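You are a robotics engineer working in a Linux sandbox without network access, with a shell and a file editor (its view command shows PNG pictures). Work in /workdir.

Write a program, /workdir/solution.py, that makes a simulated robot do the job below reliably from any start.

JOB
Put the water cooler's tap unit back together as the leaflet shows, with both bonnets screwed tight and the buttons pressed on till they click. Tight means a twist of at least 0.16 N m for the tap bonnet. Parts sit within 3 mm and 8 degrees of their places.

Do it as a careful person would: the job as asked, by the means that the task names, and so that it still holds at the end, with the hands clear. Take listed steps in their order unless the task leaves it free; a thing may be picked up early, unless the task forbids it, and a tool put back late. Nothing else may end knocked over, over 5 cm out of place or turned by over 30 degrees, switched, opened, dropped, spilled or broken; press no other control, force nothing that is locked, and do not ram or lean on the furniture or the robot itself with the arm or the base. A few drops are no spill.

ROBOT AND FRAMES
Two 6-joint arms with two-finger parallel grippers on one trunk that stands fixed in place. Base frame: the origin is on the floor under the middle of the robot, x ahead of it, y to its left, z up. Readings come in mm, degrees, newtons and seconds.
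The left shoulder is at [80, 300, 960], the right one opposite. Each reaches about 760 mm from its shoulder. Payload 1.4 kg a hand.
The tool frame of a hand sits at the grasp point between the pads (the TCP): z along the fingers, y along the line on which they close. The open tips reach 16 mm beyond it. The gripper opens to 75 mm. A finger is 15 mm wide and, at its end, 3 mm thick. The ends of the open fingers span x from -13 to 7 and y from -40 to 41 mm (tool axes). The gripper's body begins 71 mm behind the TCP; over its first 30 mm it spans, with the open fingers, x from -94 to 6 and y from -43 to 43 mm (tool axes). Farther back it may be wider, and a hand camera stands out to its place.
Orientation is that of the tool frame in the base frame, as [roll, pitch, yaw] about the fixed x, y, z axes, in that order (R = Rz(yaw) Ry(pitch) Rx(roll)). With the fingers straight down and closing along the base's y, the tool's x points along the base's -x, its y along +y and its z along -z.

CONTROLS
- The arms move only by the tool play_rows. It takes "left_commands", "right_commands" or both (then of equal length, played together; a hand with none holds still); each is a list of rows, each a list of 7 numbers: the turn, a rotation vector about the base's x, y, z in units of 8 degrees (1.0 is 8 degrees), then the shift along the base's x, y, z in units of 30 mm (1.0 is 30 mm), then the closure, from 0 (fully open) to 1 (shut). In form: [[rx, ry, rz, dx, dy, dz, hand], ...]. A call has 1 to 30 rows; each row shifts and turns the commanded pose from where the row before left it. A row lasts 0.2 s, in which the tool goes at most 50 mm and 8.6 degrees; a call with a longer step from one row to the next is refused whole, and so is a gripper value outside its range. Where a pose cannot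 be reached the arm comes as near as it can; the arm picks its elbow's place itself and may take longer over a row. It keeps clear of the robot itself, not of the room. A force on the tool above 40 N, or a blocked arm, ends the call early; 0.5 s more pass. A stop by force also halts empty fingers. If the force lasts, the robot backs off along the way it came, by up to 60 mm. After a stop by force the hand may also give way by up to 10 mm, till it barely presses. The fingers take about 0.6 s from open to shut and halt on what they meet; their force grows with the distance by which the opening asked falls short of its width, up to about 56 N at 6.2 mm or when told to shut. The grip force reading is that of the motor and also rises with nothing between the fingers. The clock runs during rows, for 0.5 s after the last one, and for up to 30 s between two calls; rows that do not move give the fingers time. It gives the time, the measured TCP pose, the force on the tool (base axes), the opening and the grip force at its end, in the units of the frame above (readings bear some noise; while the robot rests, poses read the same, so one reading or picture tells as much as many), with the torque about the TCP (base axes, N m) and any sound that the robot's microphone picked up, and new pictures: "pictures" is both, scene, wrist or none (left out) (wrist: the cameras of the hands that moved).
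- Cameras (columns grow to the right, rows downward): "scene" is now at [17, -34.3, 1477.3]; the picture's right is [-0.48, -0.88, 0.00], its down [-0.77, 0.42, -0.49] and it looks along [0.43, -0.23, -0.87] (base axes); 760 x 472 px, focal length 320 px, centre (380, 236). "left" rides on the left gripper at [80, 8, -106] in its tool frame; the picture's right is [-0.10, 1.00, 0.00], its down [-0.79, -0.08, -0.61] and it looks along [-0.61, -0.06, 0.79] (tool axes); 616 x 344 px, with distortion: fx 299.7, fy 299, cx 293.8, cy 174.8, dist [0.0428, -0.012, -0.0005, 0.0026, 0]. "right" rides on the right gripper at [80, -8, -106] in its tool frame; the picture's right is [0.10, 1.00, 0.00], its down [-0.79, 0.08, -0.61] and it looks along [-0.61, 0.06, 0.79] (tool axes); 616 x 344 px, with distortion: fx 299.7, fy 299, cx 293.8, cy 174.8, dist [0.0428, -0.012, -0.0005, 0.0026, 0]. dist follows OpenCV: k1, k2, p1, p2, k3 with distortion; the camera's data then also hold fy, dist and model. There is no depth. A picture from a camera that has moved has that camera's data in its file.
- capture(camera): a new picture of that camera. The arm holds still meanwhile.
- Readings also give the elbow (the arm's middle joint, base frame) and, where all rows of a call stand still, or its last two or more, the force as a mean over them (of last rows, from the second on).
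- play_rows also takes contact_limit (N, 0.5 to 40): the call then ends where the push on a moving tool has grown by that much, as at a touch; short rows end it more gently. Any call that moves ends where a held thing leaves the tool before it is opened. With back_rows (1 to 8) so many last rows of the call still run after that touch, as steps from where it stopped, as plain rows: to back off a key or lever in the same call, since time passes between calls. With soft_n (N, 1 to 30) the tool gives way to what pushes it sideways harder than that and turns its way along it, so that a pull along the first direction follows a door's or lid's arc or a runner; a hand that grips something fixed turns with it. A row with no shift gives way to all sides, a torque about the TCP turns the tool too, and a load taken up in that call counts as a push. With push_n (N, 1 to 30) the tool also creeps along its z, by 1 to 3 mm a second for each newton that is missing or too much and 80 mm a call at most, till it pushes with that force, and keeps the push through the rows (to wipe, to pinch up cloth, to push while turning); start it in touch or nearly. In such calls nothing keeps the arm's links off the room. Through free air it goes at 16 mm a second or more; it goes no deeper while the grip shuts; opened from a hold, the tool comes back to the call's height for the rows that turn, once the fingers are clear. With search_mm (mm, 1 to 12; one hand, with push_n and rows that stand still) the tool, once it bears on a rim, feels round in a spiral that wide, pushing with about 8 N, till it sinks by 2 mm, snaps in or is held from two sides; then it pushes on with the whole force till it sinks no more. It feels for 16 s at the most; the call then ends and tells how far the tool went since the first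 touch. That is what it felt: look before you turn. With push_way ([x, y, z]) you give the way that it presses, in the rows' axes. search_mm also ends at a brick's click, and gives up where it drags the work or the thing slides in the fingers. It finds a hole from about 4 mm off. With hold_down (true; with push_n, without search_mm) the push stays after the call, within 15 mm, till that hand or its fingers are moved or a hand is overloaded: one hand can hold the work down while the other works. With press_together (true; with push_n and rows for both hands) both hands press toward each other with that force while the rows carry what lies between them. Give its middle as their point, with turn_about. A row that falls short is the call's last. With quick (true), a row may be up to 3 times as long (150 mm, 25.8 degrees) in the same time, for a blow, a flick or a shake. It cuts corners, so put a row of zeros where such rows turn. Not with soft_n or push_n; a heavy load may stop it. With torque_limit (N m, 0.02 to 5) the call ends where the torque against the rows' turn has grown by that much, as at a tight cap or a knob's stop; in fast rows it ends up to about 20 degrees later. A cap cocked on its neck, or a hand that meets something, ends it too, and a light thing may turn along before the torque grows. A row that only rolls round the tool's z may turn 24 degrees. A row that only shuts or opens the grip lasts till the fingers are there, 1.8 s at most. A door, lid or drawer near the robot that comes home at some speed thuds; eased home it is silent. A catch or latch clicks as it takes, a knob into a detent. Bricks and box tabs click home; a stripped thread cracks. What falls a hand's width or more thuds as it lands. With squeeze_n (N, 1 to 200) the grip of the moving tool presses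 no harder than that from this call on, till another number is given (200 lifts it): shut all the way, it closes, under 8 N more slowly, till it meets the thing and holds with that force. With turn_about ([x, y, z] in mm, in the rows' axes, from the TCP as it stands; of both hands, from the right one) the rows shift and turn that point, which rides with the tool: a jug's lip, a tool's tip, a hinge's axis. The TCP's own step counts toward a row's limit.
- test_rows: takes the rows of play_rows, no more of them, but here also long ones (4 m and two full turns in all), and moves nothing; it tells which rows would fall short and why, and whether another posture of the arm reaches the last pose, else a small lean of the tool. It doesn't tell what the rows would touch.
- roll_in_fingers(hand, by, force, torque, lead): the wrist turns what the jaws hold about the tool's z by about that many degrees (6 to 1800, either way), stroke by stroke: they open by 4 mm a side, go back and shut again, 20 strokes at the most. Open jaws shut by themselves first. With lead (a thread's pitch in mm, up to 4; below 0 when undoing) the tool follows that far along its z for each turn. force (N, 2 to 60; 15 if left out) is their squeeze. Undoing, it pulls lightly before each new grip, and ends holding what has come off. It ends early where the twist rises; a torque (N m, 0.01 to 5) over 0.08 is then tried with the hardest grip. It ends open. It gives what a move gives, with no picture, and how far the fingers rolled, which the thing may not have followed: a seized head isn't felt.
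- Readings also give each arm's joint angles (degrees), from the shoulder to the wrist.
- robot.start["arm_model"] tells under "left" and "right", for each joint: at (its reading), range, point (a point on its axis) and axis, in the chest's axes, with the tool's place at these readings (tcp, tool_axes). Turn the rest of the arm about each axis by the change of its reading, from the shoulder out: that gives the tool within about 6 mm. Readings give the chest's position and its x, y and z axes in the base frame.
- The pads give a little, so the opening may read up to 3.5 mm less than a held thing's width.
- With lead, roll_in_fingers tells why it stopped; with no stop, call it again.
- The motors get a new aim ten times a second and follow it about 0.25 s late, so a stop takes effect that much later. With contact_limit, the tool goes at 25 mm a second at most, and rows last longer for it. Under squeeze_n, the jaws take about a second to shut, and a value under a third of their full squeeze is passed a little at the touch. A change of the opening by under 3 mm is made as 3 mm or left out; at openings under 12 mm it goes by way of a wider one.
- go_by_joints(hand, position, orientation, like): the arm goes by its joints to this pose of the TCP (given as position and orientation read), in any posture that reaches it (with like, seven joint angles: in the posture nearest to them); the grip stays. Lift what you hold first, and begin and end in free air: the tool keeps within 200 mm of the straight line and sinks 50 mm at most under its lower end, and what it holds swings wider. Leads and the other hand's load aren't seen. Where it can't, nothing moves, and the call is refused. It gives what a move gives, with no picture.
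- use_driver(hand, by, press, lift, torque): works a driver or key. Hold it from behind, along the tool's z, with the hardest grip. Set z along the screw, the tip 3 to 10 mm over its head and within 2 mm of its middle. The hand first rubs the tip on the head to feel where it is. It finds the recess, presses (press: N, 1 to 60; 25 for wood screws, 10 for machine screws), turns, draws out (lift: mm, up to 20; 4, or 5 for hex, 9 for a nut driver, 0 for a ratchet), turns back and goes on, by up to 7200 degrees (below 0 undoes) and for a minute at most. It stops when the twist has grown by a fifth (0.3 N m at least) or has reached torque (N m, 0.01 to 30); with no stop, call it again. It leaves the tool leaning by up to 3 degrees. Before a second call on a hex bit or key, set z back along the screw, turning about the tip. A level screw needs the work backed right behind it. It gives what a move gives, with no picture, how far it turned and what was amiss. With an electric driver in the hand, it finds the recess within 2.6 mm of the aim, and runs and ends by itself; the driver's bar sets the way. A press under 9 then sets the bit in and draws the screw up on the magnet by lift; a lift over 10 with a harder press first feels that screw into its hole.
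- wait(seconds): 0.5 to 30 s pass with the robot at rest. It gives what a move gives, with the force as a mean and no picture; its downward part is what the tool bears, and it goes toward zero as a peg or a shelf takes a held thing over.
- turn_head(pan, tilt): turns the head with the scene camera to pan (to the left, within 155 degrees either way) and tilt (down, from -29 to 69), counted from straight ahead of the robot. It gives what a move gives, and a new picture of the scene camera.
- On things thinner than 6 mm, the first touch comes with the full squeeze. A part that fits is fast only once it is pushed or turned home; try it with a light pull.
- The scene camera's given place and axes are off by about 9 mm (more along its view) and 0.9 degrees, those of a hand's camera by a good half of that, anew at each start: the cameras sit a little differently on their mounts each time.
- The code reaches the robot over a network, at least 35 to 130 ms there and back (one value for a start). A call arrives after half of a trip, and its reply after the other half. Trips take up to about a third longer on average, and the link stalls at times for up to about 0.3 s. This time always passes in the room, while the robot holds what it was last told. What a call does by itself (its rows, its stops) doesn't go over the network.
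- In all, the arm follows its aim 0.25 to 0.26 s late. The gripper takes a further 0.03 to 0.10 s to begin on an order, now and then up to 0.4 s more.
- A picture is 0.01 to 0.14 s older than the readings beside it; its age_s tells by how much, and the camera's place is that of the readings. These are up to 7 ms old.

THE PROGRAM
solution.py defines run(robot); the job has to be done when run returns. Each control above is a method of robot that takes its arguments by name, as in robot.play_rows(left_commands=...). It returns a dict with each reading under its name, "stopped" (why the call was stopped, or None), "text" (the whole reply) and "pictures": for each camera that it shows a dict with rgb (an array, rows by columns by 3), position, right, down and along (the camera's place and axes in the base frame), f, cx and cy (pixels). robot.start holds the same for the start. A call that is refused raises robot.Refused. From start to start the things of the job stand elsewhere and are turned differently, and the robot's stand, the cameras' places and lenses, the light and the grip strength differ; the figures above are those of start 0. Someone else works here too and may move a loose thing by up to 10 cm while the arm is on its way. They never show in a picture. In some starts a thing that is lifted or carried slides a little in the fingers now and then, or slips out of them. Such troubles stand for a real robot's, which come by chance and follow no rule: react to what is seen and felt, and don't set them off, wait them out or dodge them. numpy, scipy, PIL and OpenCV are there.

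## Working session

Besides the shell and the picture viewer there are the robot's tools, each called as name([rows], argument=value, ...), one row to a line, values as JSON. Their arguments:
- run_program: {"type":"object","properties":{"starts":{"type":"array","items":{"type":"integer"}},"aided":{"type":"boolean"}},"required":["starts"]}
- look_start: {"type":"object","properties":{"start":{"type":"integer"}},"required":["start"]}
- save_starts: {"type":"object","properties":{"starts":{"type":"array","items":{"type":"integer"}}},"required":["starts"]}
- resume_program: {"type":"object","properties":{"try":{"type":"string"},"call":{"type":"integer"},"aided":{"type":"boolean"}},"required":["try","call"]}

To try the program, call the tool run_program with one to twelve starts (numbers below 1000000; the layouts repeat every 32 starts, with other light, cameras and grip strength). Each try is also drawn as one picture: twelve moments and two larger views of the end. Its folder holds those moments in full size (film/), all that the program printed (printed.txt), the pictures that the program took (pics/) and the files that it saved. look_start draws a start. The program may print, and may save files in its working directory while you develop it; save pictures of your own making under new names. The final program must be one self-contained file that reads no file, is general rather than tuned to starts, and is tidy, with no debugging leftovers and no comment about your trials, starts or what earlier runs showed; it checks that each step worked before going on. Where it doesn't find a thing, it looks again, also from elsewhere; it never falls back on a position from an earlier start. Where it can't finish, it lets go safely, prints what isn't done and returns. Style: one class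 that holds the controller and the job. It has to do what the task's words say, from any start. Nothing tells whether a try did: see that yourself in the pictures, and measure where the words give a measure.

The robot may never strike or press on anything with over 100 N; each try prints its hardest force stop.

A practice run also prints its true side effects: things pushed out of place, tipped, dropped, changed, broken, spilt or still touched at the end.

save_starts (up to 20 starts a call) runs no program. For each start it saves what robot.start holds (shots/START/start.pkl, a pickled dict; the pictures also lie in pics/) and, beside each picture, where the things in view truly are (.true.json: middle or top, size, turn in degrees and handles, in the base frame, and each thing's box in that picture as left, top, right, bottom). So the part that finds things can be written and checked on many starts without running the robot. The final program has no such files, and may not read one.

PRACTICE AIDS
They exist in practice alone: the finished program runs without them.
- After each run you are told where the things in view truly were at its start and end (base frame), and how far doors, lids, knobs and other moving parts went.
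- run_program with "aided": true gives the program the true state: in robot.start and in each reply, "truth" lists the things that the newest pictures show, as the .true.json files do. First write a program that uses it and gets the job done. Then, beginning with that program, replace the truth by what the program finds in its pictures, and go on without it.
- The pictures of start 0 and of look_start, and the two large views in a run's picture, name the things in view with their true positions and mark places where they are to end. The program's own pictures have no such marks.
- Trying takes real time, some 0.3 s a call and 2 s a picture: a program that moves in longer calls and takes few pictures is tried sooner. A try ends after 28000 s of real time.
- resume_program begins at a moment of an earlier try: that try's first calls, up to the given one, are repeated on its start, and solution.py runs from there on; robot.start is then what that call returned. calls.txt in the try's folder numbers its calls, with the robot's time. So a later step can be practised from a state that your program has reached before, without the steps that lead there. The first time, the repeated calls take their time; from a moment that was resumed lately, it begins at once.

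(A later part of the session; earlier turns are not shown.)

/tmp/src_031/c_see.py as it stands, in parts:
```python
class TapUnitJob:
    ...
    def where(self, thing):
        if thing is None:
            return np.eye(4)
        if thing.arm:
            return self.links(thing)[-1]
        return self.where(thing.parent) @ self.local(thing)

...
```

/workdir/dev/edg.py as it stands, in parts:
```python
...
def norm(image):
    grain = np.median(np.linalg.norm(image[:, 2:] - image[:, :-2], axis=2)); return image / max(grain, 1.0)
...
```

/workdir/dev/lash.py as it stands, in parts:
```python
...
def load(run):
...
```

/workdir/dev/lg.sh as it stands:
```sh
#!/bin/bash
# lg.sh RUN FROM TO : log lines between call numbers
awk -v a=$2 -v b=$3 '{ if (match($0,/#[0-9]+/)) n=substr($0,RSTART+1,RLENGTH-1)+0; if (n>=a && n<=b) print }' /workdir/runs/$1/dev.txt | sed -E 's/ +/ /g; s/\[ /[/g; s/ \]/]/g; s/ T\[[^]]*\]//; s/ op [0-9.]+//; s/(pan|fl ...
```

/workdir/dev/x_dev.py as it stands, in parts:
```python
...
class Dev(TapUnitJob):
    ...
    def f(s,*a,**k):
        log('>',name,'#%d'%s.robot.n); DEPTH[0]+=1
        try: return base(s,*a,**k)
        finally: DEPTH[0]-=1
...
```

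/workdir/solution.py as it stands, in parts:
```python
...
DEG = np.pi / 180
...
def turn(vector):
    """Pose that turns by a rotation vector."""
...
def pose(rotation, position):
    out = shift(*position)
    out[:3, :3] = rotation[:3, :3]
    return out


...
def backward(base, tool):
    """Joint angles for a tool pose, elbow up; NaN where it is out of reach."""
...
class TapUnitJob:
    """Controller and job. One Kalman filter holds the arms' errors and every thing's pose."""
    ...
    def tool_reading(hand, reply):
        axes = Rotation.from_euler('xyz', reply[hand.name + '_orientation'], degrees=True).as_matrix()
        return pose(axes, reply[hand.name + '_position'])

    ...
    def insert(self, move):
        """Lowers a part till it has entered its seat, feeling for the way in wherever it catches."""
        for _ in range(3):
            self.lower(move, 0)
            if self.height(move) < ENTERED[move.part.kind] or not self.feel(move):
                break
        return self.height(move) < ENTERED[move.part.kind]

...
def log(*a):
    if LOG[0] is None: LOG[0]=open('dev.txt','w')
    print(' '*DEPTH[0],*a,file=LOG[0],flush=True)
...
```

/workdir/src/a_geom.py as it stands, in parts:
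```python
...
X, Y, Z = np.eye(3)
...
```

```bash
cd /workdir; cat dev/lib.py; cat dev/build.py; export OMP_NUM_THREADS=1 OPENBLAS_NUM_THREADS=1
cat > dev/lagdata.py <<'E'
import sys,pickle,glob
sys.path.insert(0,'/workdir')
from solution import *
out=[]
for d in sorted(glob.glob('/workdir/runs/033_*')+glob.glob('/workdir/runs/031_*')):
    L=pickle.load(open(d+'/log.pkl','rb'))
    for h,side in(('left',1),('right',-1)):
        hand=SimpleNamespace(name=h); sh=np.array([60,300*side,960.]); cmd=None; prev=None; rec=[]
        for n,k,a,r in L:
            if h+'_position' not in r: continue
            rd=TapUnitJob.tool_reading(hand,r); q=backward(sh,rd)
            if cmd is None and not(k=='play_rows' and h+'_commands' in a): cmd=rd.copy()
            if k=='play_rows' and h+'_commands' in a and cmd is not None:
                path=[backward(sh,cmd)]
                for row in a[h+'_commands']:
                    cmd=pose(turn(np.array(row[:3])*8*DEG)@cmd,cmd[:3,3]+np.array(row[3:6])*30); path.append(backward(sh,cmd))
                bad=bool(r['stopped'] or 'commanded pose is now' in r['text'] or 'out of reach' in r['text'])
                rec.append(dict(n=n,path=np.array(path),q=q,q0=prev,bad=bad,F=np.array(r[h+'_force']),op=r[h+'_opening'],opts=[o for o in a if 'commands' not in o]))
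                if bad: cmd=rd.copy()
            prev=q
        out.append((d[-11:],h,rec))
pickle.dump(out,open('/tmp/lag.pkl','wb'))
for d,h,rec in out:
    lag=np.array([r['path'][-1]-r['q'] for r in rec])/DEG; mv=np.array([r['q']-r['q0'] for r in rec])/DEG
    s=''
    for j in range(6):
        p=lag[mv[:,j]>.3,j]; m=lag[mv[:,j]<-.3,j]
        s+=' | %5.2f %4.2f (%.2f)'%((np.nanmedian(p)+np.nanmedian(m))/2,(np.nanmedian(p)-np.nanmedian(m))/2,1.48*np.nanmedian(abs(np.r_[p-np.nanmedian(p),m-np.nanmedian(m)])))
    print(d,h[0],len(rec),s)
E
python3 dev/lagdata.py
```

```text
import sys,pickle,time
sys.path.insert(0,'/workdir/dev')
from mont import load,mont,bright
import numpy as np
np.set_printoptions(precision=2,suppress=True,linewidth=220)
def source(*names): return ''.join(open('/workdir/src/'+n+'.py').read() for n in names)
def overlay(view,fits,sc=2,flip=True):
    import cv2
    im=cv2.resize(bright(view.rgb),None,fx=sc,fy=sc,interpolation=cv2.INTER_CUBIC)
    for pixels,normals,offsets,left,strength in fits:
        for p,n,o,l,s in zip(pixels,normals,offsets,left,strength):
            c=(0,255,0) if abs(l)<.8 and s>1.6 else (255,0,255) if s>1.6 else (255,160,0)
            u=((p+n*(o-l)+.5)*sc-.5); cv2.circle(im,tuple((u*8).astype(int).tolist()),8 if sc<3 else 12,c,-1,cv2.LINE_AA,3)
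    return np.ascontiguousarray(im[::-1,::-1]) if flip and view.camera.name!='scene' else im
def plot(Y,w=1500,h=300,labels=None,lim=None,grid=0.5):
    import cv2
    Y=np.array(Y,float); im=np.full((h,w,3),255,np.uint8); lo,hi=lim or (np.nanmin(Y),np.nanmax(Y))
    fy=lambda v:int(h-14-(v-lo)/(hi-lo+1e-9)*(h-24)); fx=lambda i:int(40+i*(w-50)/max(1,len(Y)-1))
    for g in np.arange(np.ceil(lo/grid)*grid,hi,grid): cv2.line(im,(40,fy(g)),(w,fy(g)),(210,210,210),1); cv2.putText(im,f'{g:.1f}',(2,fy(g)+4),0,.4,(0,0,0),1)
    C=[(255,0,0),(0,160,0),(0,0,255),(230,160,0),(200,0,200),(0,190,190),(0,0,0)]
    for k in range(Y.shape[1]):
        P=np.array([(fx(i),fy(v)) for i,v in enumerate(Y[:,k])]); cv2.polylines(im,[P],False,C[k%7],1,cv2.LINE_AA)
        for p in P: cv2.circle(im,tuple(p.tolist()),2,C[k%7],-1)
    for i,l in enumerate(labels or []): cv2.putText(im,l,(fx(i)-3,h-2),0,.4,(0,0,0),1)
    return im
def job_source(*extra):
    import os
    return source(*[n for n in ['a_geom','b_models','c_see','d_move','e_find','e_plan','f_job'] if os.path.exists(f'/workdir/src/{n}.py')])+'\n'+''.join(open('/workdir/dev/'+e+'.py').read() for e in ('x_dev',)+extra)
import sys
names=['a_geom','b_models','c_see','d_move','e_find','e_plan','f_job']
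import os
s=''.join(open(f'/workdir/src/{n}.py').read() for n in names if os.path.exists(f'/workdir/src/{n}.py'))
for t in sys.argv[1:]: s+='\n\n'+open(f'/workdir/dev/{t}.py').read()
open('/workdir/solution.py','w').write(s); compile(s,'solution.py','exec'); print(len(s.split('\n')),'lines')
031_start64 l 80  |  0.03 0.35 (0.20) |  0.52 0.46 (0.32) | -0.37 0.41 (0.47) |  0.65 0.14 (0.41) | -0.34 0.13 (0.47) |  0.25 0.23 (0.32)
031_start64 r 266  |  0.02 0.24 (0.11) | -0.04 0.58 (0.37) | -0.30 0.18 (0.41) |  0.19 0.27 (0.38) |  0.02 0.19 (0.25) |  0.13 0.20 (0.18)
031_start66 l 864  |  0.01 0.22 (0.19) |  0.36 0.70 (0.82) |  0.41 0.14 (0.90) | -0.05 0.18 (0.78) | -0.14 0.07 (0.52) |  0.10 0.25 (0.39)
031_start66 r 410  |  0.02 0.21 (0.16) | -0.27 0.65 (0.44) | -0.24 0.24 (0.54) |  0.11 0.36 (0.45) |  0.05 0.26 (0.30) | -0.02 0.20 (0.26)
031_start68 l 65  | -0.10 0.17 (0.11) |  0.44 0.61 (0.69) | -0.84 0.73 (0.56) |  0.46 0.15 (0.43) | -0.12 0.10 (0.25) | -0.35 0.26 (0.32)
031_start68 r 441  | -0.12 0.22 (0.17) | -0.43 0.84 (0.58) |  0.64 0.05 (0.62) | -0.84 0.16 (0.71) | -0.31 0.31 (0.93) | -0.13 0.19 (0.23)
031_start71 l 32  | -0.21 0.12 (0.16) |  0.76 0.60 (0.39) | -0.53 0.48 (0.38) |  0.24 0.36 (0.54) | -0.64 0.42 (0.28) | -0.11 0.36 (0.25)
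031_start71 r 180  |  0.01 0.25 (0.17) | -0.38 0.62 (0.32) | -0.11 0.22 (0.20) | -0.28 0.02 (0.55) | -0.24 0.57 (0.62) | -0.11 0.15 (0.26)
031_start74 l 97  | -0.07 0.20 (0.19) |  0.39 0.44 (0.66) | -0.42 0.38 (0.53) |  0.48 0.10 (0.59) | -0.44 0.36 (0.33) | -0.11 0.27 (0.36)
031_start74 r 429  |  0.10 0.15 (0.27) | -0.32 0.84 (0.50) | -0.37 0.10 (0.60) |  0.78 0.23 (1.18) |  1.19 0.32 (1.48) |  0.16 0.16 (0.25)
033_start69 l 384  | -0.15 0.05 (0.26) |  1.01 0.37 (0.86) | -1.03 0.13 (0.75) |  1.41 0.13 (1.41) | -0.23 -0.01 (0.55) | -0.46 0.28 (0.43)
033_start69 r 652  |  0.09 0.23 (0.13) | -0.06 0.62 (0.38) |  0.00 0.31 (0.45) |  0.07 0.37 (0.55) | -0.09 0.22 (0.38) |  0.22 0.25 (0.24)
033_start71 l 510  | -0.02 0.33 (0.27) | -0.25 0.32 (0.71) |  0.28 0.35 (0.72) | -0.06 0.29 (0.65) | -0.58 0.25 (0.51) | -0.55 0.23 (0.26)
033_start71 r 696  |  0.02 0.21 (0.17) |  0.03 0.54 (0.36) | -0.18 0.34 (0.47) |  0.02 0.28 (0.66) | -0.21 0.21 (0.42) | -0.02 0.27 (0.29)
033_start77 l 898  | -0.04 0.21 (0.26) |  0.83 0.54 (0.62) | -0.68 0.22 (1.14) |  0.98 0.25 (1.54) |  0.24 0.10 (0.70) |  0.02 0.26 (0.49)
033_start77 r 459  | -0.00 0.22 (0.14) |  0.11 0.55 (0.57) |  0.69 0.29 (1.03) | -1.05 0.38 (0.81) | -0.19 0.17 (0.45) |  0.04 0.20 (0.27)
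033_start89 l 864  |  0.29 0.26 (0.23) | -0.10 0.77 (0.49) | -0.09 0.32 (0.48) | -0.37 0.26 (0.60) |  0.90 0.49 (0.68) | -0.10 0.27 (0.26)
033_start89 r 227  |  0.06 0.24 (0.12) | -0.17 0.64 (0.43) | -0.15 0.31 (0.33) |  0.02 0.33 (0.42) |  0.06 0.30 (0.27) |  0.04 0.29 (0.21)
033_start92 l 502  | -0.57 0.09 (0.33) |  1.05 0.55 (0.83) | -0.24 -0.15 (1.02) |  0.42 0.24 (1.23) | -0.55 -0.11 (0.95) | -0.74 0.19 (0.45)
033_start92 r 407  | -0.02 0.18 (0.19) |  0.06 0.36 (0.39) | -0.02 0.29 (0.48) | -0.29 0.34 (0.61) |  0.05 -0.01 (0.40) |  0.30 0.26 (0.69)
```

```bash
cd /workdir; export OMP_NUM_THREADS=1 OPENBLAS_NUM_THREADS=1
cat > dev/lagkf.py <<'E'
import pickle,numpy as np
np.set_printoptions(precision=3,suppress=True,linewidth=200)
DEG=np.pi/180; FR=np.array([0.22, 0.55, 0.45, 0.36, 0.3, 0.3])
D=pickle.load(open('/tmp/lag.pkl','rb')); S=[]
for d,h,rec in D:
    seq=[]
    for r in rec:
        P=r['path']/DEG
        if np.isnan(P).any() or np.isnan(r['q']).any() or np.isnan(r['q0']).any(): continue
        mv=(r['q']-r['q0'])/DEG; last=P[-1]-P[-2]; lag=P[-1]-r['q']/DEG; big=np.abs(mv).max()
        way=np.sign(last)*(np.abs(last)>0.03)*((np.abs(mv)>0.05)&((np.sign(mv)==np.sign(last))|(big>8)))
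        seq.append(dict(n=r['n'],way=way,lag=lag,big=big,dist=np.linalg.norm(mv),bad=r['bad'],rows=len(P)-1,op=r['op'],F=r['F'],opts=r['opts']))
    S.append(seq)
def free(r,F0): return not r['bad'] and 'torque_limit' not in r['opts']
def old(seq):
    sag,fr,E=np.zeros(6),FR.copy(),[]
    for r in seq:
        if r['bad']: continue
        e=(r['lag']-sag-r['way']*fr); E.append(np.where((r['way']!=0)&(r['big']<3)&(r['rows']<=2),e,np.nan))
        if r['rows']==6 and r['big']<3 or 'torque_limit' in r['opts']: continue
        e=e.clip(-1,1)*abs(r['way']); sag+=(0.6 if r['big']>10 else .4)*e; fr=(fr+.12*e*r['way']).clip(.4*FR,2.2*FR)
    return E
def kf(seq,qs=0.02,q0=0.05,sf=0.3,tau=60,R=.15,clip=1,FR=FR,ret=False):
    x=np.stack([np.zeros(6),FR],1); P=np.zeros((6,2,2)); P[:,0,0]=.5**2; P[:,1,1]=(sf*FR)**2; E=[]; X=[]
    for r in seq:
        if r['bad']: P[:,0,0]+=.5**2; continue
        k=np.exp(-r['dist']/tau); x[:,1]=FR+(x[:,1]-FR)*k; P[:,1]*=k; P[:,:,1]*=k; P[:,1,1]+=(1-k*k)*(sf*FR)**2; P[:,0,0]+=q0**2+(qs*r['dist'])**2
        H=np.stack([np.ones(6),r['way']],1)*abs(r['way'])[:,None]
        e=r['lag']-(x*H).sum(1); E.append(np.where((r['way']!=0)&(r['big']<3)&(r['rows']<=2),e,np.nan))
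        if r['rows']==6 and r['big']<3 or 'torque_limit' in r['opts']: continue
        PH=np.einsum('jab,jb->ja',P,H); s=(PH*H).sum(1)+R**2; s=s*np.maximum(1,abs(e)/np.sqrt(s)/clip/2)
        x+=PH*(e/s)[:,None]; P-=PH[:,:,None]*PH[:,None]/s[:,None,None]; X.append(x.copy())
    return X if ret else E
def rep(name,f):
    E=np.abs(np.vstack([f(s) for s in S])); print(name,np.nanmean(E.clip(0,.6),0),'%.4f'%np.nanmean(E.clip(0,.6)),np.nanpercentile(E,90,0))
if __name__=='__main__':
    rep('old',old); rep('kf',kf)
    for k,vs in dict(qs=(.005,.01,.04),q0=(.02,.1,.2),sf=(.01,.15,.5),tau=(20,200,2000),R=(.08,.25),clip=(.5,3)).items():
        for v in vs: rep('%s=%s'%(k,v),lambda s:kf(s,**{k:v}))
    for s in S: print(np.median(np.array(kf(s,tau=2000,ret=True))[:,:,1],0))
E
python3 dev/lagkf.py
```

```text
old [0.176 0.298 0.3   0.316 0.272 0.179] 0.2597 [0.373 0.829 0.74  0.877 0.662 0.38 ]
kf [0.196 0.295 0.309 0.32  0.278 0.182] 0.2649 [0.384 0.813 0.763 0.874 0.675 0.387]
qs=0.005 [0.197 0.296 0.31  0.319 0.28  0.18 ] 0.2652 [0.384 0.829 0.786 0.886 0.672 0.381]
qs=0.01 [0.197 0.295 0.31  0.319 0.278 0.181] 0.2647 [0.38  0.824 0.771 0.874 0.679 0.383]
qs=0.04 [0.196 0.295 0.31  0.32  0.277 0.184] 0.2653 [0.391 0.797 0.752 0.852 0.676 0.387]
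q0=0.02 [0.196 0.292 0.31  0.322 0.283 0.181] 0.2658 [0.375 0.83  0.755 0.888 0.71  0.387]
q0=0.1 [0.198 0.293 0.31  0.317 0.272 0.185] 0.2641 [0.406 0.789 0.771 0.829 0.659 0.39 ]
q0=0.2 [0.205 0.289 0.314 0.316 0.267 0.193] 0.2654 [0.443 0.798 0.797 0.824 0.654 0.403]
sf=0.01 [0.226 0.307 0.353 0.325 0.294 0.202] 0.2830 [0.439 0.766 0.864 0.864 0.709 0.422]
sf=0.15 [0.212 0.299 0.324 0.32  0.286 0.187] 0.2713 [0.413 0.781 0.778 0.848 0.685 0.395]
sf=0.5 [0.185 0.294 0.302 0.321 0.274 0.181] 0.2622 [0.374 0.839 0.769 0.885 0.677 0.391]
tau=20 [0.204 0.296 0.316 0.319 0.281 0.184] 0.2673 [0.395 0.812 0.774 0.872 0.678 0.391]
tau=200 [0.188 0.294 0.303 0.319 0.276 0.181] 0.2625 [0.371 0.803 0.75  0.865 0.674 0.377]
tau=2000 [0.166 0.291 0.293 0.32  0.273 0.178] 0.2575 [0.347 0.793 0.727 0.866 0.666 0.37 ]
R=0.08 [0.188 0.293 0.308 0.322 0.276 0.184] 0.2642 [0.389 0.824 0.771 0.875 0.674 0.396]
R=0.25 [0.208 0.299 0.313 0.319 0.285 0.182] 0.2682 [0.386 0.791 0.751 0.869 0.683 0.382]
clip=0.5 [0.203 0.293 0.32  0.323 0.288 0.183] 0.2691 [0.394 0.812 0.783 0.891 0.714 0.389]
clip=3 [0.195 0.297 0.299 0.315 0.272 0.182] 0.2618 [0.38  0.801 0.749 0.823 0.643 0.388]
[0.179 0.568 0.435 0.362 0.288 0.215]
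[0.151 0.585 0.193 0.298 0.248 0.202]
[0.128 0.516 0.372 0.306 0.172 0.223]
[0.109 0.655 0.197 0.338 0.218 0.199]
[0.162 0.659 0.385 0.371 0.224 0.214]
[0.042 0.626 0.167 0.224 0.261 0.155]
[0.222 0.561 0.353 0.366 0.3   0.315]
[0.094 0.494 0.217 0.133 0.24  0.211]
[0.162 0.388 0.282 0.353 0.298 0.286]
[0.173 0.604 0.131 0.379 0.31  0.208]
[0.123 0.449 0.341 0.357 0.217 0.256]
[0.159 0.478 0.368 0.333 0.216 0.231]
[0.164 0.399 0.267 0.319 0.151 0.251]
[0.14  0.466 0.317 0.36  0.293 0.282]
[0.142 0.519 0.287 0.318 0.255 0.199]
[0.138 0.534 0.329 0.363 0.213 0.18 ]
[0.165 0.696 0.222 0.273 0.4   0.201]
[0.145 0.617 0.28  0.353 0.332 0.274]
[0.135 0.439 0.305 0.326 0.194 0.249]
[0.132 0.452 0.363 0.311 0.208 0.24 ]
```

```bash
cd /workdir; dev/lg.sh 033_start89 205 275 170; echo; dev/lg.sh 033_start92 60 250 170 | grep -A14 -E "tuck" | head -70
```

```text
 #206 R un99 gr99 @mat [-159.5 -103. 10.] ax[0. 0.] y-0.5 d[-0.9 1.1 -0.5] t0
 #208 R un99 gr93 @mat [-159.5 -103.1 10.] ax[0. 0.] y-0.5 d[-0.9 1. -0.5] t0
 settle 5 [-3.6 0.1 -0. -1.8 -11.6 -10.7] FAIL
 #215 R un99 gr81 @mat [-160.4 -107.2 9.9] ax[0. 0.] y-0.5 d[-1.7 -2.3 -0.6] t0
 settle 5 [0.4 -0.2 -0.3 1.7 3.1 2.7] FAIL
 TROUBLE #220 the hand did not reach the grille
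 PLAN grille 0 right grasp 21 lean -20 rating 7.3 to [-1.2 0. 38.8] [-0.3 -0. 1.] 2s
 > take #223
 #226 R un94 gr18 gr99 @mat [-159.2 -116.3 9.9] ax[0. 0.] y-8.9 d[-1.5 0.8 -0.6] t0
 TROUBLE #226 the grille has moved
 PLAN grille 0 left grasp 30 lean -20 rating 13.4 to [-1.2 0. 38.8] [-0.3 -0. 1.] 1s
 > take #227
 #231 L un96 gr99 @mat [-158.7 -116.8 10.] ax[0. 0.] y-8.9 d[-1.2 0.3 -0.5] t0
 settle 1 [0. 0. -0. 0.8 -0.6 0.7] 
 #234 L un96 gr99 @mat [-158.6 -116.9 10.] ax[0. 0.] y-8.8 d[-1.2 0.2 -0.5] t0
 settle 1 [-0.1 -0.1 0.1 0.2 0.5 0.2] 
 #237 L un95 gr99 @mat [-158.7 -116.9 10.1] ax[0. 0.] y-8.8 d[-1.3 0.2 -0.4] t0
 settle 2 [0.8 0.2 -0.2 -0.3 0.1 0.3] 
 #243 L un95 gr99 @left [-162.4 -106.6 51.6] ax[1.4 -1.2] y-8.2 d[-0.9 0.4 1.1] t2
 > mate #243
 #246 L un66 un71 gr96 @left [-4.3 1. 65.3] ax[-16.9 1.6] y1.3 d[0.8 0.1 0.6] t17
 #251 L un73 un77 gr99 R un80 gr82 @left [-1.7 -0.6 50.4] ax[-17.4 1.9] y1.6 d[1.4 -0.4 -0.3] t18
 settle 3 [-0.2 -0.2 -0.2 0.3 -0.5 -0.] 
 #256 L un71 un77 gr99 R un80 gr83 @left [-1.7 -2.2 51.1] ax[-17.5 2.5] y1.4 d[1.5 -0. 0.4] t18
 > slot_in #256
 nudge #257 [0. 0.7 -0.1 -3.5 0.5 -3.1] h 7.1 F[0.7 0.1 -0.6]
 nudge #258 [-0.3 -0.3 -0.1 0.1 -0.4 -0.2] h 2.8 F[-0.4 0.2 0.3]
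 nudge #259 [-0.2 -0.2 -0.2 -0.7 -0. -1.4] h 1.6 F[-0.1 0.8 0.6]
 nudge #260 [-0.2 -0.1 0.1 -0.8 2.9 -1.6] h 1.8 F[-0.4 -1.1 -1.1]
 settle 1 [0.2 0.1 0.3 -1.7 0.3 -2.4] FAIL
 nudge #262 [0.7 0.1 0.2 -1.4 0.4 -1.3] h 1.5 F[-0.4 0.9 0.2]
 settle 1 [0.7 -0.1 0.2 -0.9 0.3 -1.7] FAIL
 nudge #264 [0.4 0.5 0.1 -1.5 0.9 -2.2] h 2.4 F[1.2 0.5 -0.7]
 settle 1 [0.4 0.4 0.2 -0.9 0.8 -1.8] FAIL
 > tuck #266
 #268 L un72 un75 gr99 R un81 gr88 @left [0.2 2.5 40.7] ax[-18.1 -0.1] y0.4 d[1.2 0.5 -0.] t18
 settle 2 [0.3 0.2 -0.4 -3.5 -1.8 -0.3] FAIL
 #272 L un70 un77 gr98 R un83 gr89 @left [-0.9 1.7 41.1] ax[-17.9 0.1] y0.4 d[1.2 0.7 -0.7] t18
 settle 2 [0.5 -0. -0.1 -4.3 -0.3 -1.3] FAIL

 > tuck #87
 #89 L un92 pa60 pa80 R un91 pa57 pa55 @right [2.8 1.1 22.1] ax[-18.8 0.7] y-0.1 d[-0.6 2.3 0.4] t20
 settle 2 [0.2 -0.1 0. -2.9 -2.7 -2.3] FAIL
 #93 L un87 pa67 pa75 R un96 pa49 pa51 @right [-2. 1.4 21.8] ax[-17.6 -0.4] y0.6 d[-0.2 2.4 0.2] t19
 HOME pan behind [-1.8 0.1] above [1.2 0.6] 
 > leave_seated #93
 #97 L un94 pa67 R un85 pa71 @unit [-0.8 0.4 11.7] ax[0.2 0.4] y-0.2 d[-0.2 1.5 -0.3] t0
 INSTALLED pan 0
 CHECKPOINT float0 call 97 t 210.3 cpu 28
 PLAN float 0 left grasp 6 lean 48 rating 17.9 to [-0.3 -0. 18.7] [-0.2 -0. 1.] 2s
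 > take #101
 #105 L un87 fl97 @mat [-26.5 -150.2 0.] ax[0. 0.] y-0.1 d[0.2 -1.5 -0.1] t0
 #107 L un93 fl96 @mat [-26.9 -150.2 -0.] ax[0. 0.] y0.1 d[-0.2 -1.6 -0.2] t0
 #109 L un89 fl94 @mat [-26.9 -150.2 0.1] ax[0. 0.] y0.4 d[-0.2 -1.6 -0.1] t0
 settle 5 [0.4 0.6 0.6 0.7 -0.6 -0.3] 
--
 > tuck #137
 settle 2 [-0.7 -0.4 0.4 -0.8 -0.2 -0.4] FAIL
 #141 L un84 pa80 fl50 fl99 R un88 pa57 fl84 fl77 @left [-0.8 -0.7 18.2] ax[-12.3 -0.5] y-21.3 d[0.2 -0.8 -0.2] t12
 settle 2 [0.5 -1.2 -0.9 -0.8 -0.1 -0.7] FAIL
 #145 L un86 pa79 fl58 R un90 pa64 fl81 @left [-1.4 -1.1 19.2] ax[-11.9 0.5] y-19.9 d[0.7 -1. -0.2] t12
 HOME float behind [0.3 0.5] above [0.7 0.8] @unit [-1.4 -0.3 11.9] ax[0. 0.] y-0.4 d[0.1 -0.3 -0.1] t0
 > leave_seated #145
 #149 L un77 pa11 fl86 fl84 R un87 pa71 fl62 fl61 @unit [-1.1 -1. 15.2] ax[-0.2 0.] y0.0 d[0.4 -1. -1.] t0
 INSTALLED float 0
 CHECKPOINT grille0 call 149 t 303.2 cpu 36
 PLAN grille None left grasp 22 lean 0 rating 16.7 to [-180. 180. 0.] [0. 0. 1.] 2s
 > take #152
 #157 L un99 gr99 @mat [-159.7 -102.2 10.] ax[0. 0.] y-0.5 d[-0.5 0.2 -0.5] t0
 settle 1 [0.5 0.5 0.1 -0.9 1.1 -0.7] 
 #160 L un99 gr97 @mat [-159.8 -101.9 10.] ax[0. 0.] y-0.5 d[-0.5 0.4 -0.5] t0
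--
 > tuck #236
 #238 L un85 gr99 R un84 gr95 @left [1.2 -1.6 43.2] ax[-18. 0.4] y0.3 d[1.3 0.4 -0.5] t18
 settle 1 [0.3 -0.5 -0.1 -0.4 0.9 0.8] 
 #241 L un83 gr98 R un83 gr92 @left [-1.8 -1.2 41.5] ax[-17.3 0.2] y0.0 d[1.4 -0.2 -0.2] t18
 settle 2 [0.2 -0.5 0.1 -2. 1. -0.5] FAIL
 #245 L un83 gr98 R un85 gr91 @left [-2.2 -1.3 41.5] ax[-17.2 0.1] y-0.4 d[1. 0.7 -0.2] t18
 HOME grille behind [0.6 0.4] above [2.9 3.] @unit [-1.5 -0.5 11.9] ax[0. 0.] y-0.3 d[0. 0.5 -0.1] t0
 > leave_seated #245
 #249 L un80 gr99 R un84 gr95 @unit [-0.3 -0.8 30.8] ax[-0. -0.1] y0.0 d[0.2 0.2 0.3] t0
 INSTALLED grille 0
 CHECKPOINT seal1 call 249 t 475.4 cpu 56
 PLAN seal 1 left grasp 5 lean 42 rating 22.5 to [0. 52.1 166.] [0. 0. 1.] 1s
```

```bash
cd /workdir; grep -n "CHECKPOINT" runs/033_start69/dev.txt; awk '/CHECKPOINT spring1/,/CHECKPOINT bonnet1/' runs/033_start69/dev.txt | sed -E 's/ +/ /g; s/\[ /[/g; s/ \]/]/g; s/ T\[[^]]*\]//; s/ op [0-9.]+//; s/(pan|float|grille|seal|plunger|spring|bonnet|button)@/@/' | cut -c1-150 | grep -v "^ settle" | head -90
```

```text
1: CHECKPOINT pan0 call 0 t 0.0 cpu 1
51: CHECKPOINT float0 call 84 t 180.6 cpu 28
75: CHECKPOINT grille0 call 133 t 274.0 cpu 36
111: CHECKPOINT seal1 call 190 t 378.8 cpu 55
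135: CHECKPOINT seal-1 call 233 t 456.7 cpu 60
163: CHECKPOINT plunger1 call 286 t 541.3 cpu 64
188: CHECKPOINT plunger-1 call 330 t 614.9 cpu 68
212: CHECKPOINT spring1 call 370 t 687.4 cpu 74
387: CHECKPOINT spring-1 call 667 t 1037.2 cpu 96
414: CHECKPOINT bonnet1 call 712 t 1114.3 cpu 100
531: CHECKPOINT bonnet-1 call 948 t 1519.2 cpu 112
639: CHECKPOINT blue1 call 1190 t 1924.9 cpu 123
666: CHECKPOINT grey-1 call 1243 t 2014.8 cpu 128
 CHECKPOINT spring1 call 370 t 687.4 cpu 74
 PLAN spring 1 right grasp 5 lean 42 rating 20.5 to [0. 52.1 192.] [0. 0. 1.] 1s
 > take #373
 #376 R sp93 @mat [180. -316.4 0.1] ax[0. 0.] y-0.2 d[-1.5 -2.6 0.7] t0
 #378 R sp81 @mat [180.3 -315.2 0.1] ax[0. 0.] y-0.1 d[-1.2 -1.4 0.7] t0
 #381 R sp78 @mat [180.9 -315.8 0.1] ax[0. 0.] y-0.3 d[-0.7 -2. 0.6] t0
 #389 R sp81 @right [171.3 -316. 43.6] ax[-0.8 0.5] y-0.3 d[-0.3 -1.2 -0.9] t0
 > mate #389
 #393 R un89 sp75 @right [-0.4 49.4 248.5] ax[-0.2 0.7] y40.2 d[1.1 -0.5 0.1] t1
 #398 L un84 pl94 sp85 R un91 pl70 sp75 @right [0.2 52.9 236.] ax[-0.5 -0.5] y40.3 d[0.6 -0.2 0.5] t1
 nudge #402 [0.7 0.7 -1.8 0. -0.5 -1.2] h 37.4 F[-1.3 -1.2 -0.6]
 nudge #403 [1.5 0.3 -2.1 -0.2 -0.2 2.] h 30.9 F[-0.3 -0.7 -0.7]
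 nudge #404 [1.6 0.2 -2. -0.9 -0.7 -1.8] h 28.2 F[-0.7 -0.9 -0.2]
 nudge #405 [2.2 -0.7 -1.8 0.9 0.7 1.2] h 22.5 F[0.8 0.1 0.5]
 nudge #406 [2.3 -0.8 -1.8 -0.4 -0.5 0.] h 18.0 F[0.2 0.8 0.9]
 nudge #407 [2.5 -1.1 -1.8 -0.4 -0.6 -1.7] h 15.2 F[-0.1 -0.6 0.1]
 nudge #408 [2.5 -1.1 -1.7 -0.8 -0.8 -2.9] h 13.6 F[0.2 -1. 0.3]
 nudge #409 [2.6 -1.1 -1.8 -0.2 -0.4 -1.1] h 10.2 F[0.8 0.8 0.3]
 nudge #410 [3. -1.5 -1.7 0.1 0.3 1.] h 4.7 F[-1.4 -1.8 0.1]
 nudge #411 [3.1 -1.7 -1.4 0.1 0.3 -2.] h 2.2 F[0.1 -1.1 -0.4]
 nudge #412 [3. -2. -1.3 0. -0.6 -2.1] h 1.1 F[-2. -1.2 0.4]
 nudge #413 [3.1 -1.7 -1.7 -0.8 -0.9 -2.5] h 1.5 F[-0.1 -0.6 -0.2]
 nudge #414 [2.8 -1.3 -1.6 -2.5 -2.1 -3.2] h 1.2 F[-1. 0.2 1.9]
 #417 L un83 pl29 sp44 sp82 R un88 pl39 sp25 sp56 @right [4.5 55.7 213.] ax[3.7 4.9] y41.5 d[2.5 1.4 20.5] t5
 NOTHOME spring behind [3.7 3.8] above [20.4 20.6] @unit [0.4 51.9 177.1] ax[0.4 0.2] y-0.0 d[-0.9 -2. -0.5] t5
 #420 L un84 pl52 sp89 sp99 R un90 pl58 sp44 sp57 @right [3.6 54.7 232.6] ax[4. 4.9] y41.6 d[1.7 1.5 19.1] t5
 #430 L un85 pl78 sp99 sp99 R un89 pl83 sp19 sp42 @right [0.5 51.7 232.] ax[-0.1 0.2] y41.0 d[1.1 -0.3 19.5] t2
 nudge #434 [0.5 -0.1 -1.4 -0.2 0.2 0.2] h 35.4 F[0.5 0.8 1.]
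 nudge #435 [0.8 -0.8 -1.2 0.2 0.4 1.6] h 29.3 F[-0.9 -0.7 -0.1]
 nudge #436 [1.1 -1.4 -1. 1.1 0.9 0.9] h 24.0 F[-0.9 -1. 0.4]
 nudge #437 [1.2 -1.5 -1. -0.3 -0.4 -1.1] h 20.6 F[0.2 0. 0.1]
 nudge #438 [1. -1.4 -1.1 -0.6 -0.8 -3.6] h 19.7 F[-0.5 -0.6 0.9]
 nudge #439 [0.7 -0.7 -1.4 -1.8 -2. -5.2] h 20.4 F[-1.1 -0.4 2.9]
 nudge #440 [0.8 -0.9 -1.4 -1.3 -1.6 -4.2] h 20.1 F[-1.1 -0.5 3.4]
 > feel #440
 nudge #441 [0.9 -1.2 -1.6 0.1 -1. 0.5] h 19.6 F[0.8 1.3 2.4]
 nudge #442 [1.2 -0.8 -2. -0.3 -0.5 -0.] h 19.7 F[-0.4 0.5 1.4]
 nudge #443 [0.4 -1.1 -1. -0.2 0.8 -0.2] h 19.9 F[0.2 0.3 2.8]
 nudge #444 [0.9 -0.8 -1.6 1.5 1.1 -0.] h 19.9 F[-0.3 -0.1 2.2]
 nudge #445 [0.9 -0.7 -1.6 1.2 -0.4 0.2] h 19.8 F[-0.9 0. 3.]
 nudge #446 [0.4 -0.7 -1.2 -0.6 -0.5 -0.1] h 19.9 F[1.1 1. 1.2]
 nudge #447 [0.2 -0.7 -1.5 -0.3 0.8 0.] h 19.9 F[0.6 -0.3 3.2]
 nudge #448 [0. -0.8 -1. 1.4 2.7 0.4] h 19.5 F[-1. -0.5 3.3]
 nudge #449 [0.3 0.1 -1.9 1.9 1.6 -0.1] h 19.5 F[-2. -0.5 4.1]
 nudge #450 [0.3 0.1 -1.8 1.7 -0.7 -0.] h 19.6 F[0. 0.5 4.1]
 nudge #451 [0.4 0. -1.6 0.4 -1.4 -0.4] h 20.0 F[0.4 1.1 2.7]
 nudge #452 [-0. -0.2 -1.3 0.5 0.1 -0.] h 20.0 F[0.5 -0.7 2.7]
 #456 L un86 pl83 sp89 sp99 R un86 pl83 sp40 sp65 @right [1.4 51.5 213.2] ax[0.3 -0.5] y41.2 d[1. -0.6 20.7] t2
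 NOTHOME spring behind [0.3 0.4] above [21.1 21.1] @unit [0.8 52.3 177.1] ax[0.3 0.1] y-0.0 d[0.5 0.4 0.6] t0
 #459 L un80 pl81 sp99 sp91 R un88 pl84 sp15 sp50 @right [0.8 50.4 231.2] ax[0. 0.] y41.1 d[1.4 -0.6 19.7] t2
 nudge #464 [-1. -0.8 0.4 -0.2 0.3 0.8] h 34.9 F[0.6 0.7 1.5]
 nudge #465 [-0.2 -2. 0.6 1.6 1.5 4.1] h 26.3 F[-1.3 -0.5 -1.3]
 nudge #466 [0.1 -2.2 0.4 0.5 0. 1.2] h 20.6 F[-0.5 0.1 1.1]
 nudge #467 [0.3 -2.1 0.2 -0. 0. -4.] h 20.1 F[-0.4 -1.7 1.8]
 nudge #468 [0.3 -2.1 0.1 0. -0. -4.5] h 20.1 F[-0.7 -0.9 0.9]
 > feel #468
 nudge #469 [0.3 -2.1 -0. 0.4 0. 0.5] h 19.7 F[0.5 0.6 2.2]
 nudge #470 [0.4 -2.1 -0.3 -0.5 -1.2 -0.5] h 20.2 F[0.6 1.3 2.4]
 nudge #471 [0.1 -2.4 0.3 0. 0.6 0.6] h 19.6 F[-0.8 -1.1 3.6]
 nudge #472 [0.6 -1.8 -0.7 1.3 0.9 -0.3] h 19.9 F[-1.2 0.2 1.7]
 nudge #473 [1.2 -1.3 -2. 0.9 -1.2 -0.] h 19.9 F[-0.4 -0.2 2.9]
 nudge #474 [1.2 -1.6 -2. -0.9 -1.1 -0.2] h 20.1 F[1.3 0.4 1.4]
 nudge #475 [1. -1.6 -2.1 -0.8 0.4 0.] h 20.1 F[0.2 0. 3.2]
 nudge #476 [0.8 -1.8 -1.4 1. 2.2 0.4] h 19.7 F[-0.1 -0.9 3.]
 nudge #477 [1.2 -1. -2.7 2.3 1.4 0.2] h 19.4 F[-1.9 -1.3 4.9]
 nudge #478 [1.1 -1.1 -2.4 2.3 -0.6 -0.2] h 19.7 F[-0.2 0.9 3.3]
 nudge #479 [1.2 -1.1 -2.3 -0. -2. 0.2] h 19.5 F[0. 0.4 3.3]
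 nudge #480 [0.8 -1.3 -2. 0.1 -0.1 -0.3] h 19.8 F[1.1 0.5 4.4]
 #484 L un80 pl67 sp99 sp99 R un84 pl73 sp19 sp56 @right [2.3 52.2 212.9] ax[0.3 -0.1] y42.1 d[0.9 0.2 20.5] t1
 NOTHOME spring behind [1. 1.2] above [20.9 20.9] @unit [1. 52.3 177.1] ax[0.4 0.1] y-0.0 d[0.7 0.3 0.6] t0
 #487 L un81 pl78 sp99 sp99 R un86 pl80 sp08 sp26 UNSEEN @right [0.9 50.4 232.9] ax[0.4 -0.] y42.0 d[1.5 -0.6 21.4] t1
 nudge #491 [-0.3 -1.3 -1. 0.1 0.6 0.4] h 36.4 F[0.3 0.1 0.3]
 nudge #492 [-0.1 -2. -0.7 0.8 0.6 0.9] h 30.9 F[-0.6 -0.8 -1.2]
 nudge #493 [0.2 -1.9 -1.1 -0.7 -0.6 -0.1] h 26.5 F[0.9 0. 1.6]
 nudge #494 [0.1 -1.9 -0.9 0.1 0.5 0.5] h 21.5 F[0.4 1.5 0.8]
 nudge #495 [-0.1 -1.9 -0.7 -0.3 -0.2 -4.] h 21.0 F[0.2 -0.3 0.4]
 nudge #496 [-0.2 -1.8 -0.7 -1.1 -0.9 -4.6] h 21.1 F[-0.4 -0.2 2.2]
 > feel #496
 nudge #497 [-0.2 -1.8 -0.8 -0.5 -0.7 0.4] h 20.7 F[1.9 0.7 3.]
 nudge #498 [-0.4 -1.7 -0.9 0.1 -0.2 -0.2] h 20.9 F[-0.2 0.7 2.5]
 nudge #499 [0.4 -0.8 -3.3 0.6 0.9 -0.1] h 21.0 F[-0.4 -0.1 2.3]
 nudge #500 [0.4 -0.7 -3. 1.8 1.3 0.2] h 20.7 F[-0.2 -0.9 3.5]
 nudge #501 [0.5 -0.6 -3.1 1.5 -0.5 -0.] h 20.8 F[-1.4 0. 3.1]
 nudge #502 [0.3 -0.8 -2.9 -1. -1.2 -0.5] h 21.3 F[1.6 0.9 1.9]
 nudge #503 [0.1 -0.8 -3.1 -0.8 0.4 0.5] h 20.7 F[0.5 -0.9 4.1]
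 nudge #504 [-0.1 -1. -2.6 1.3 2.1 0.4] h 20.3 F[-0.8 -1. 3.2]
 nudge #505 [0.5 -0.2 -4. 2.4 1.1 -0.4] h 20.7 F[-0.2 -0.8 3.3]
 nudge #506 [0.4 -0.1 -3.6 1.9 -1. -0.1] h 20.7 F[-0.2 0.3 5.]
 nudge #507 [0.4 -0.2 -3.6 0.8 -1.8 -0.3] h 21.0 F[0.7 0.1 1.9]
 nudge #508 [0.3 -0.1 -3.6 0.4 0. -0.1] h 21.1 F[-0.7 -0.3 1.8]
```

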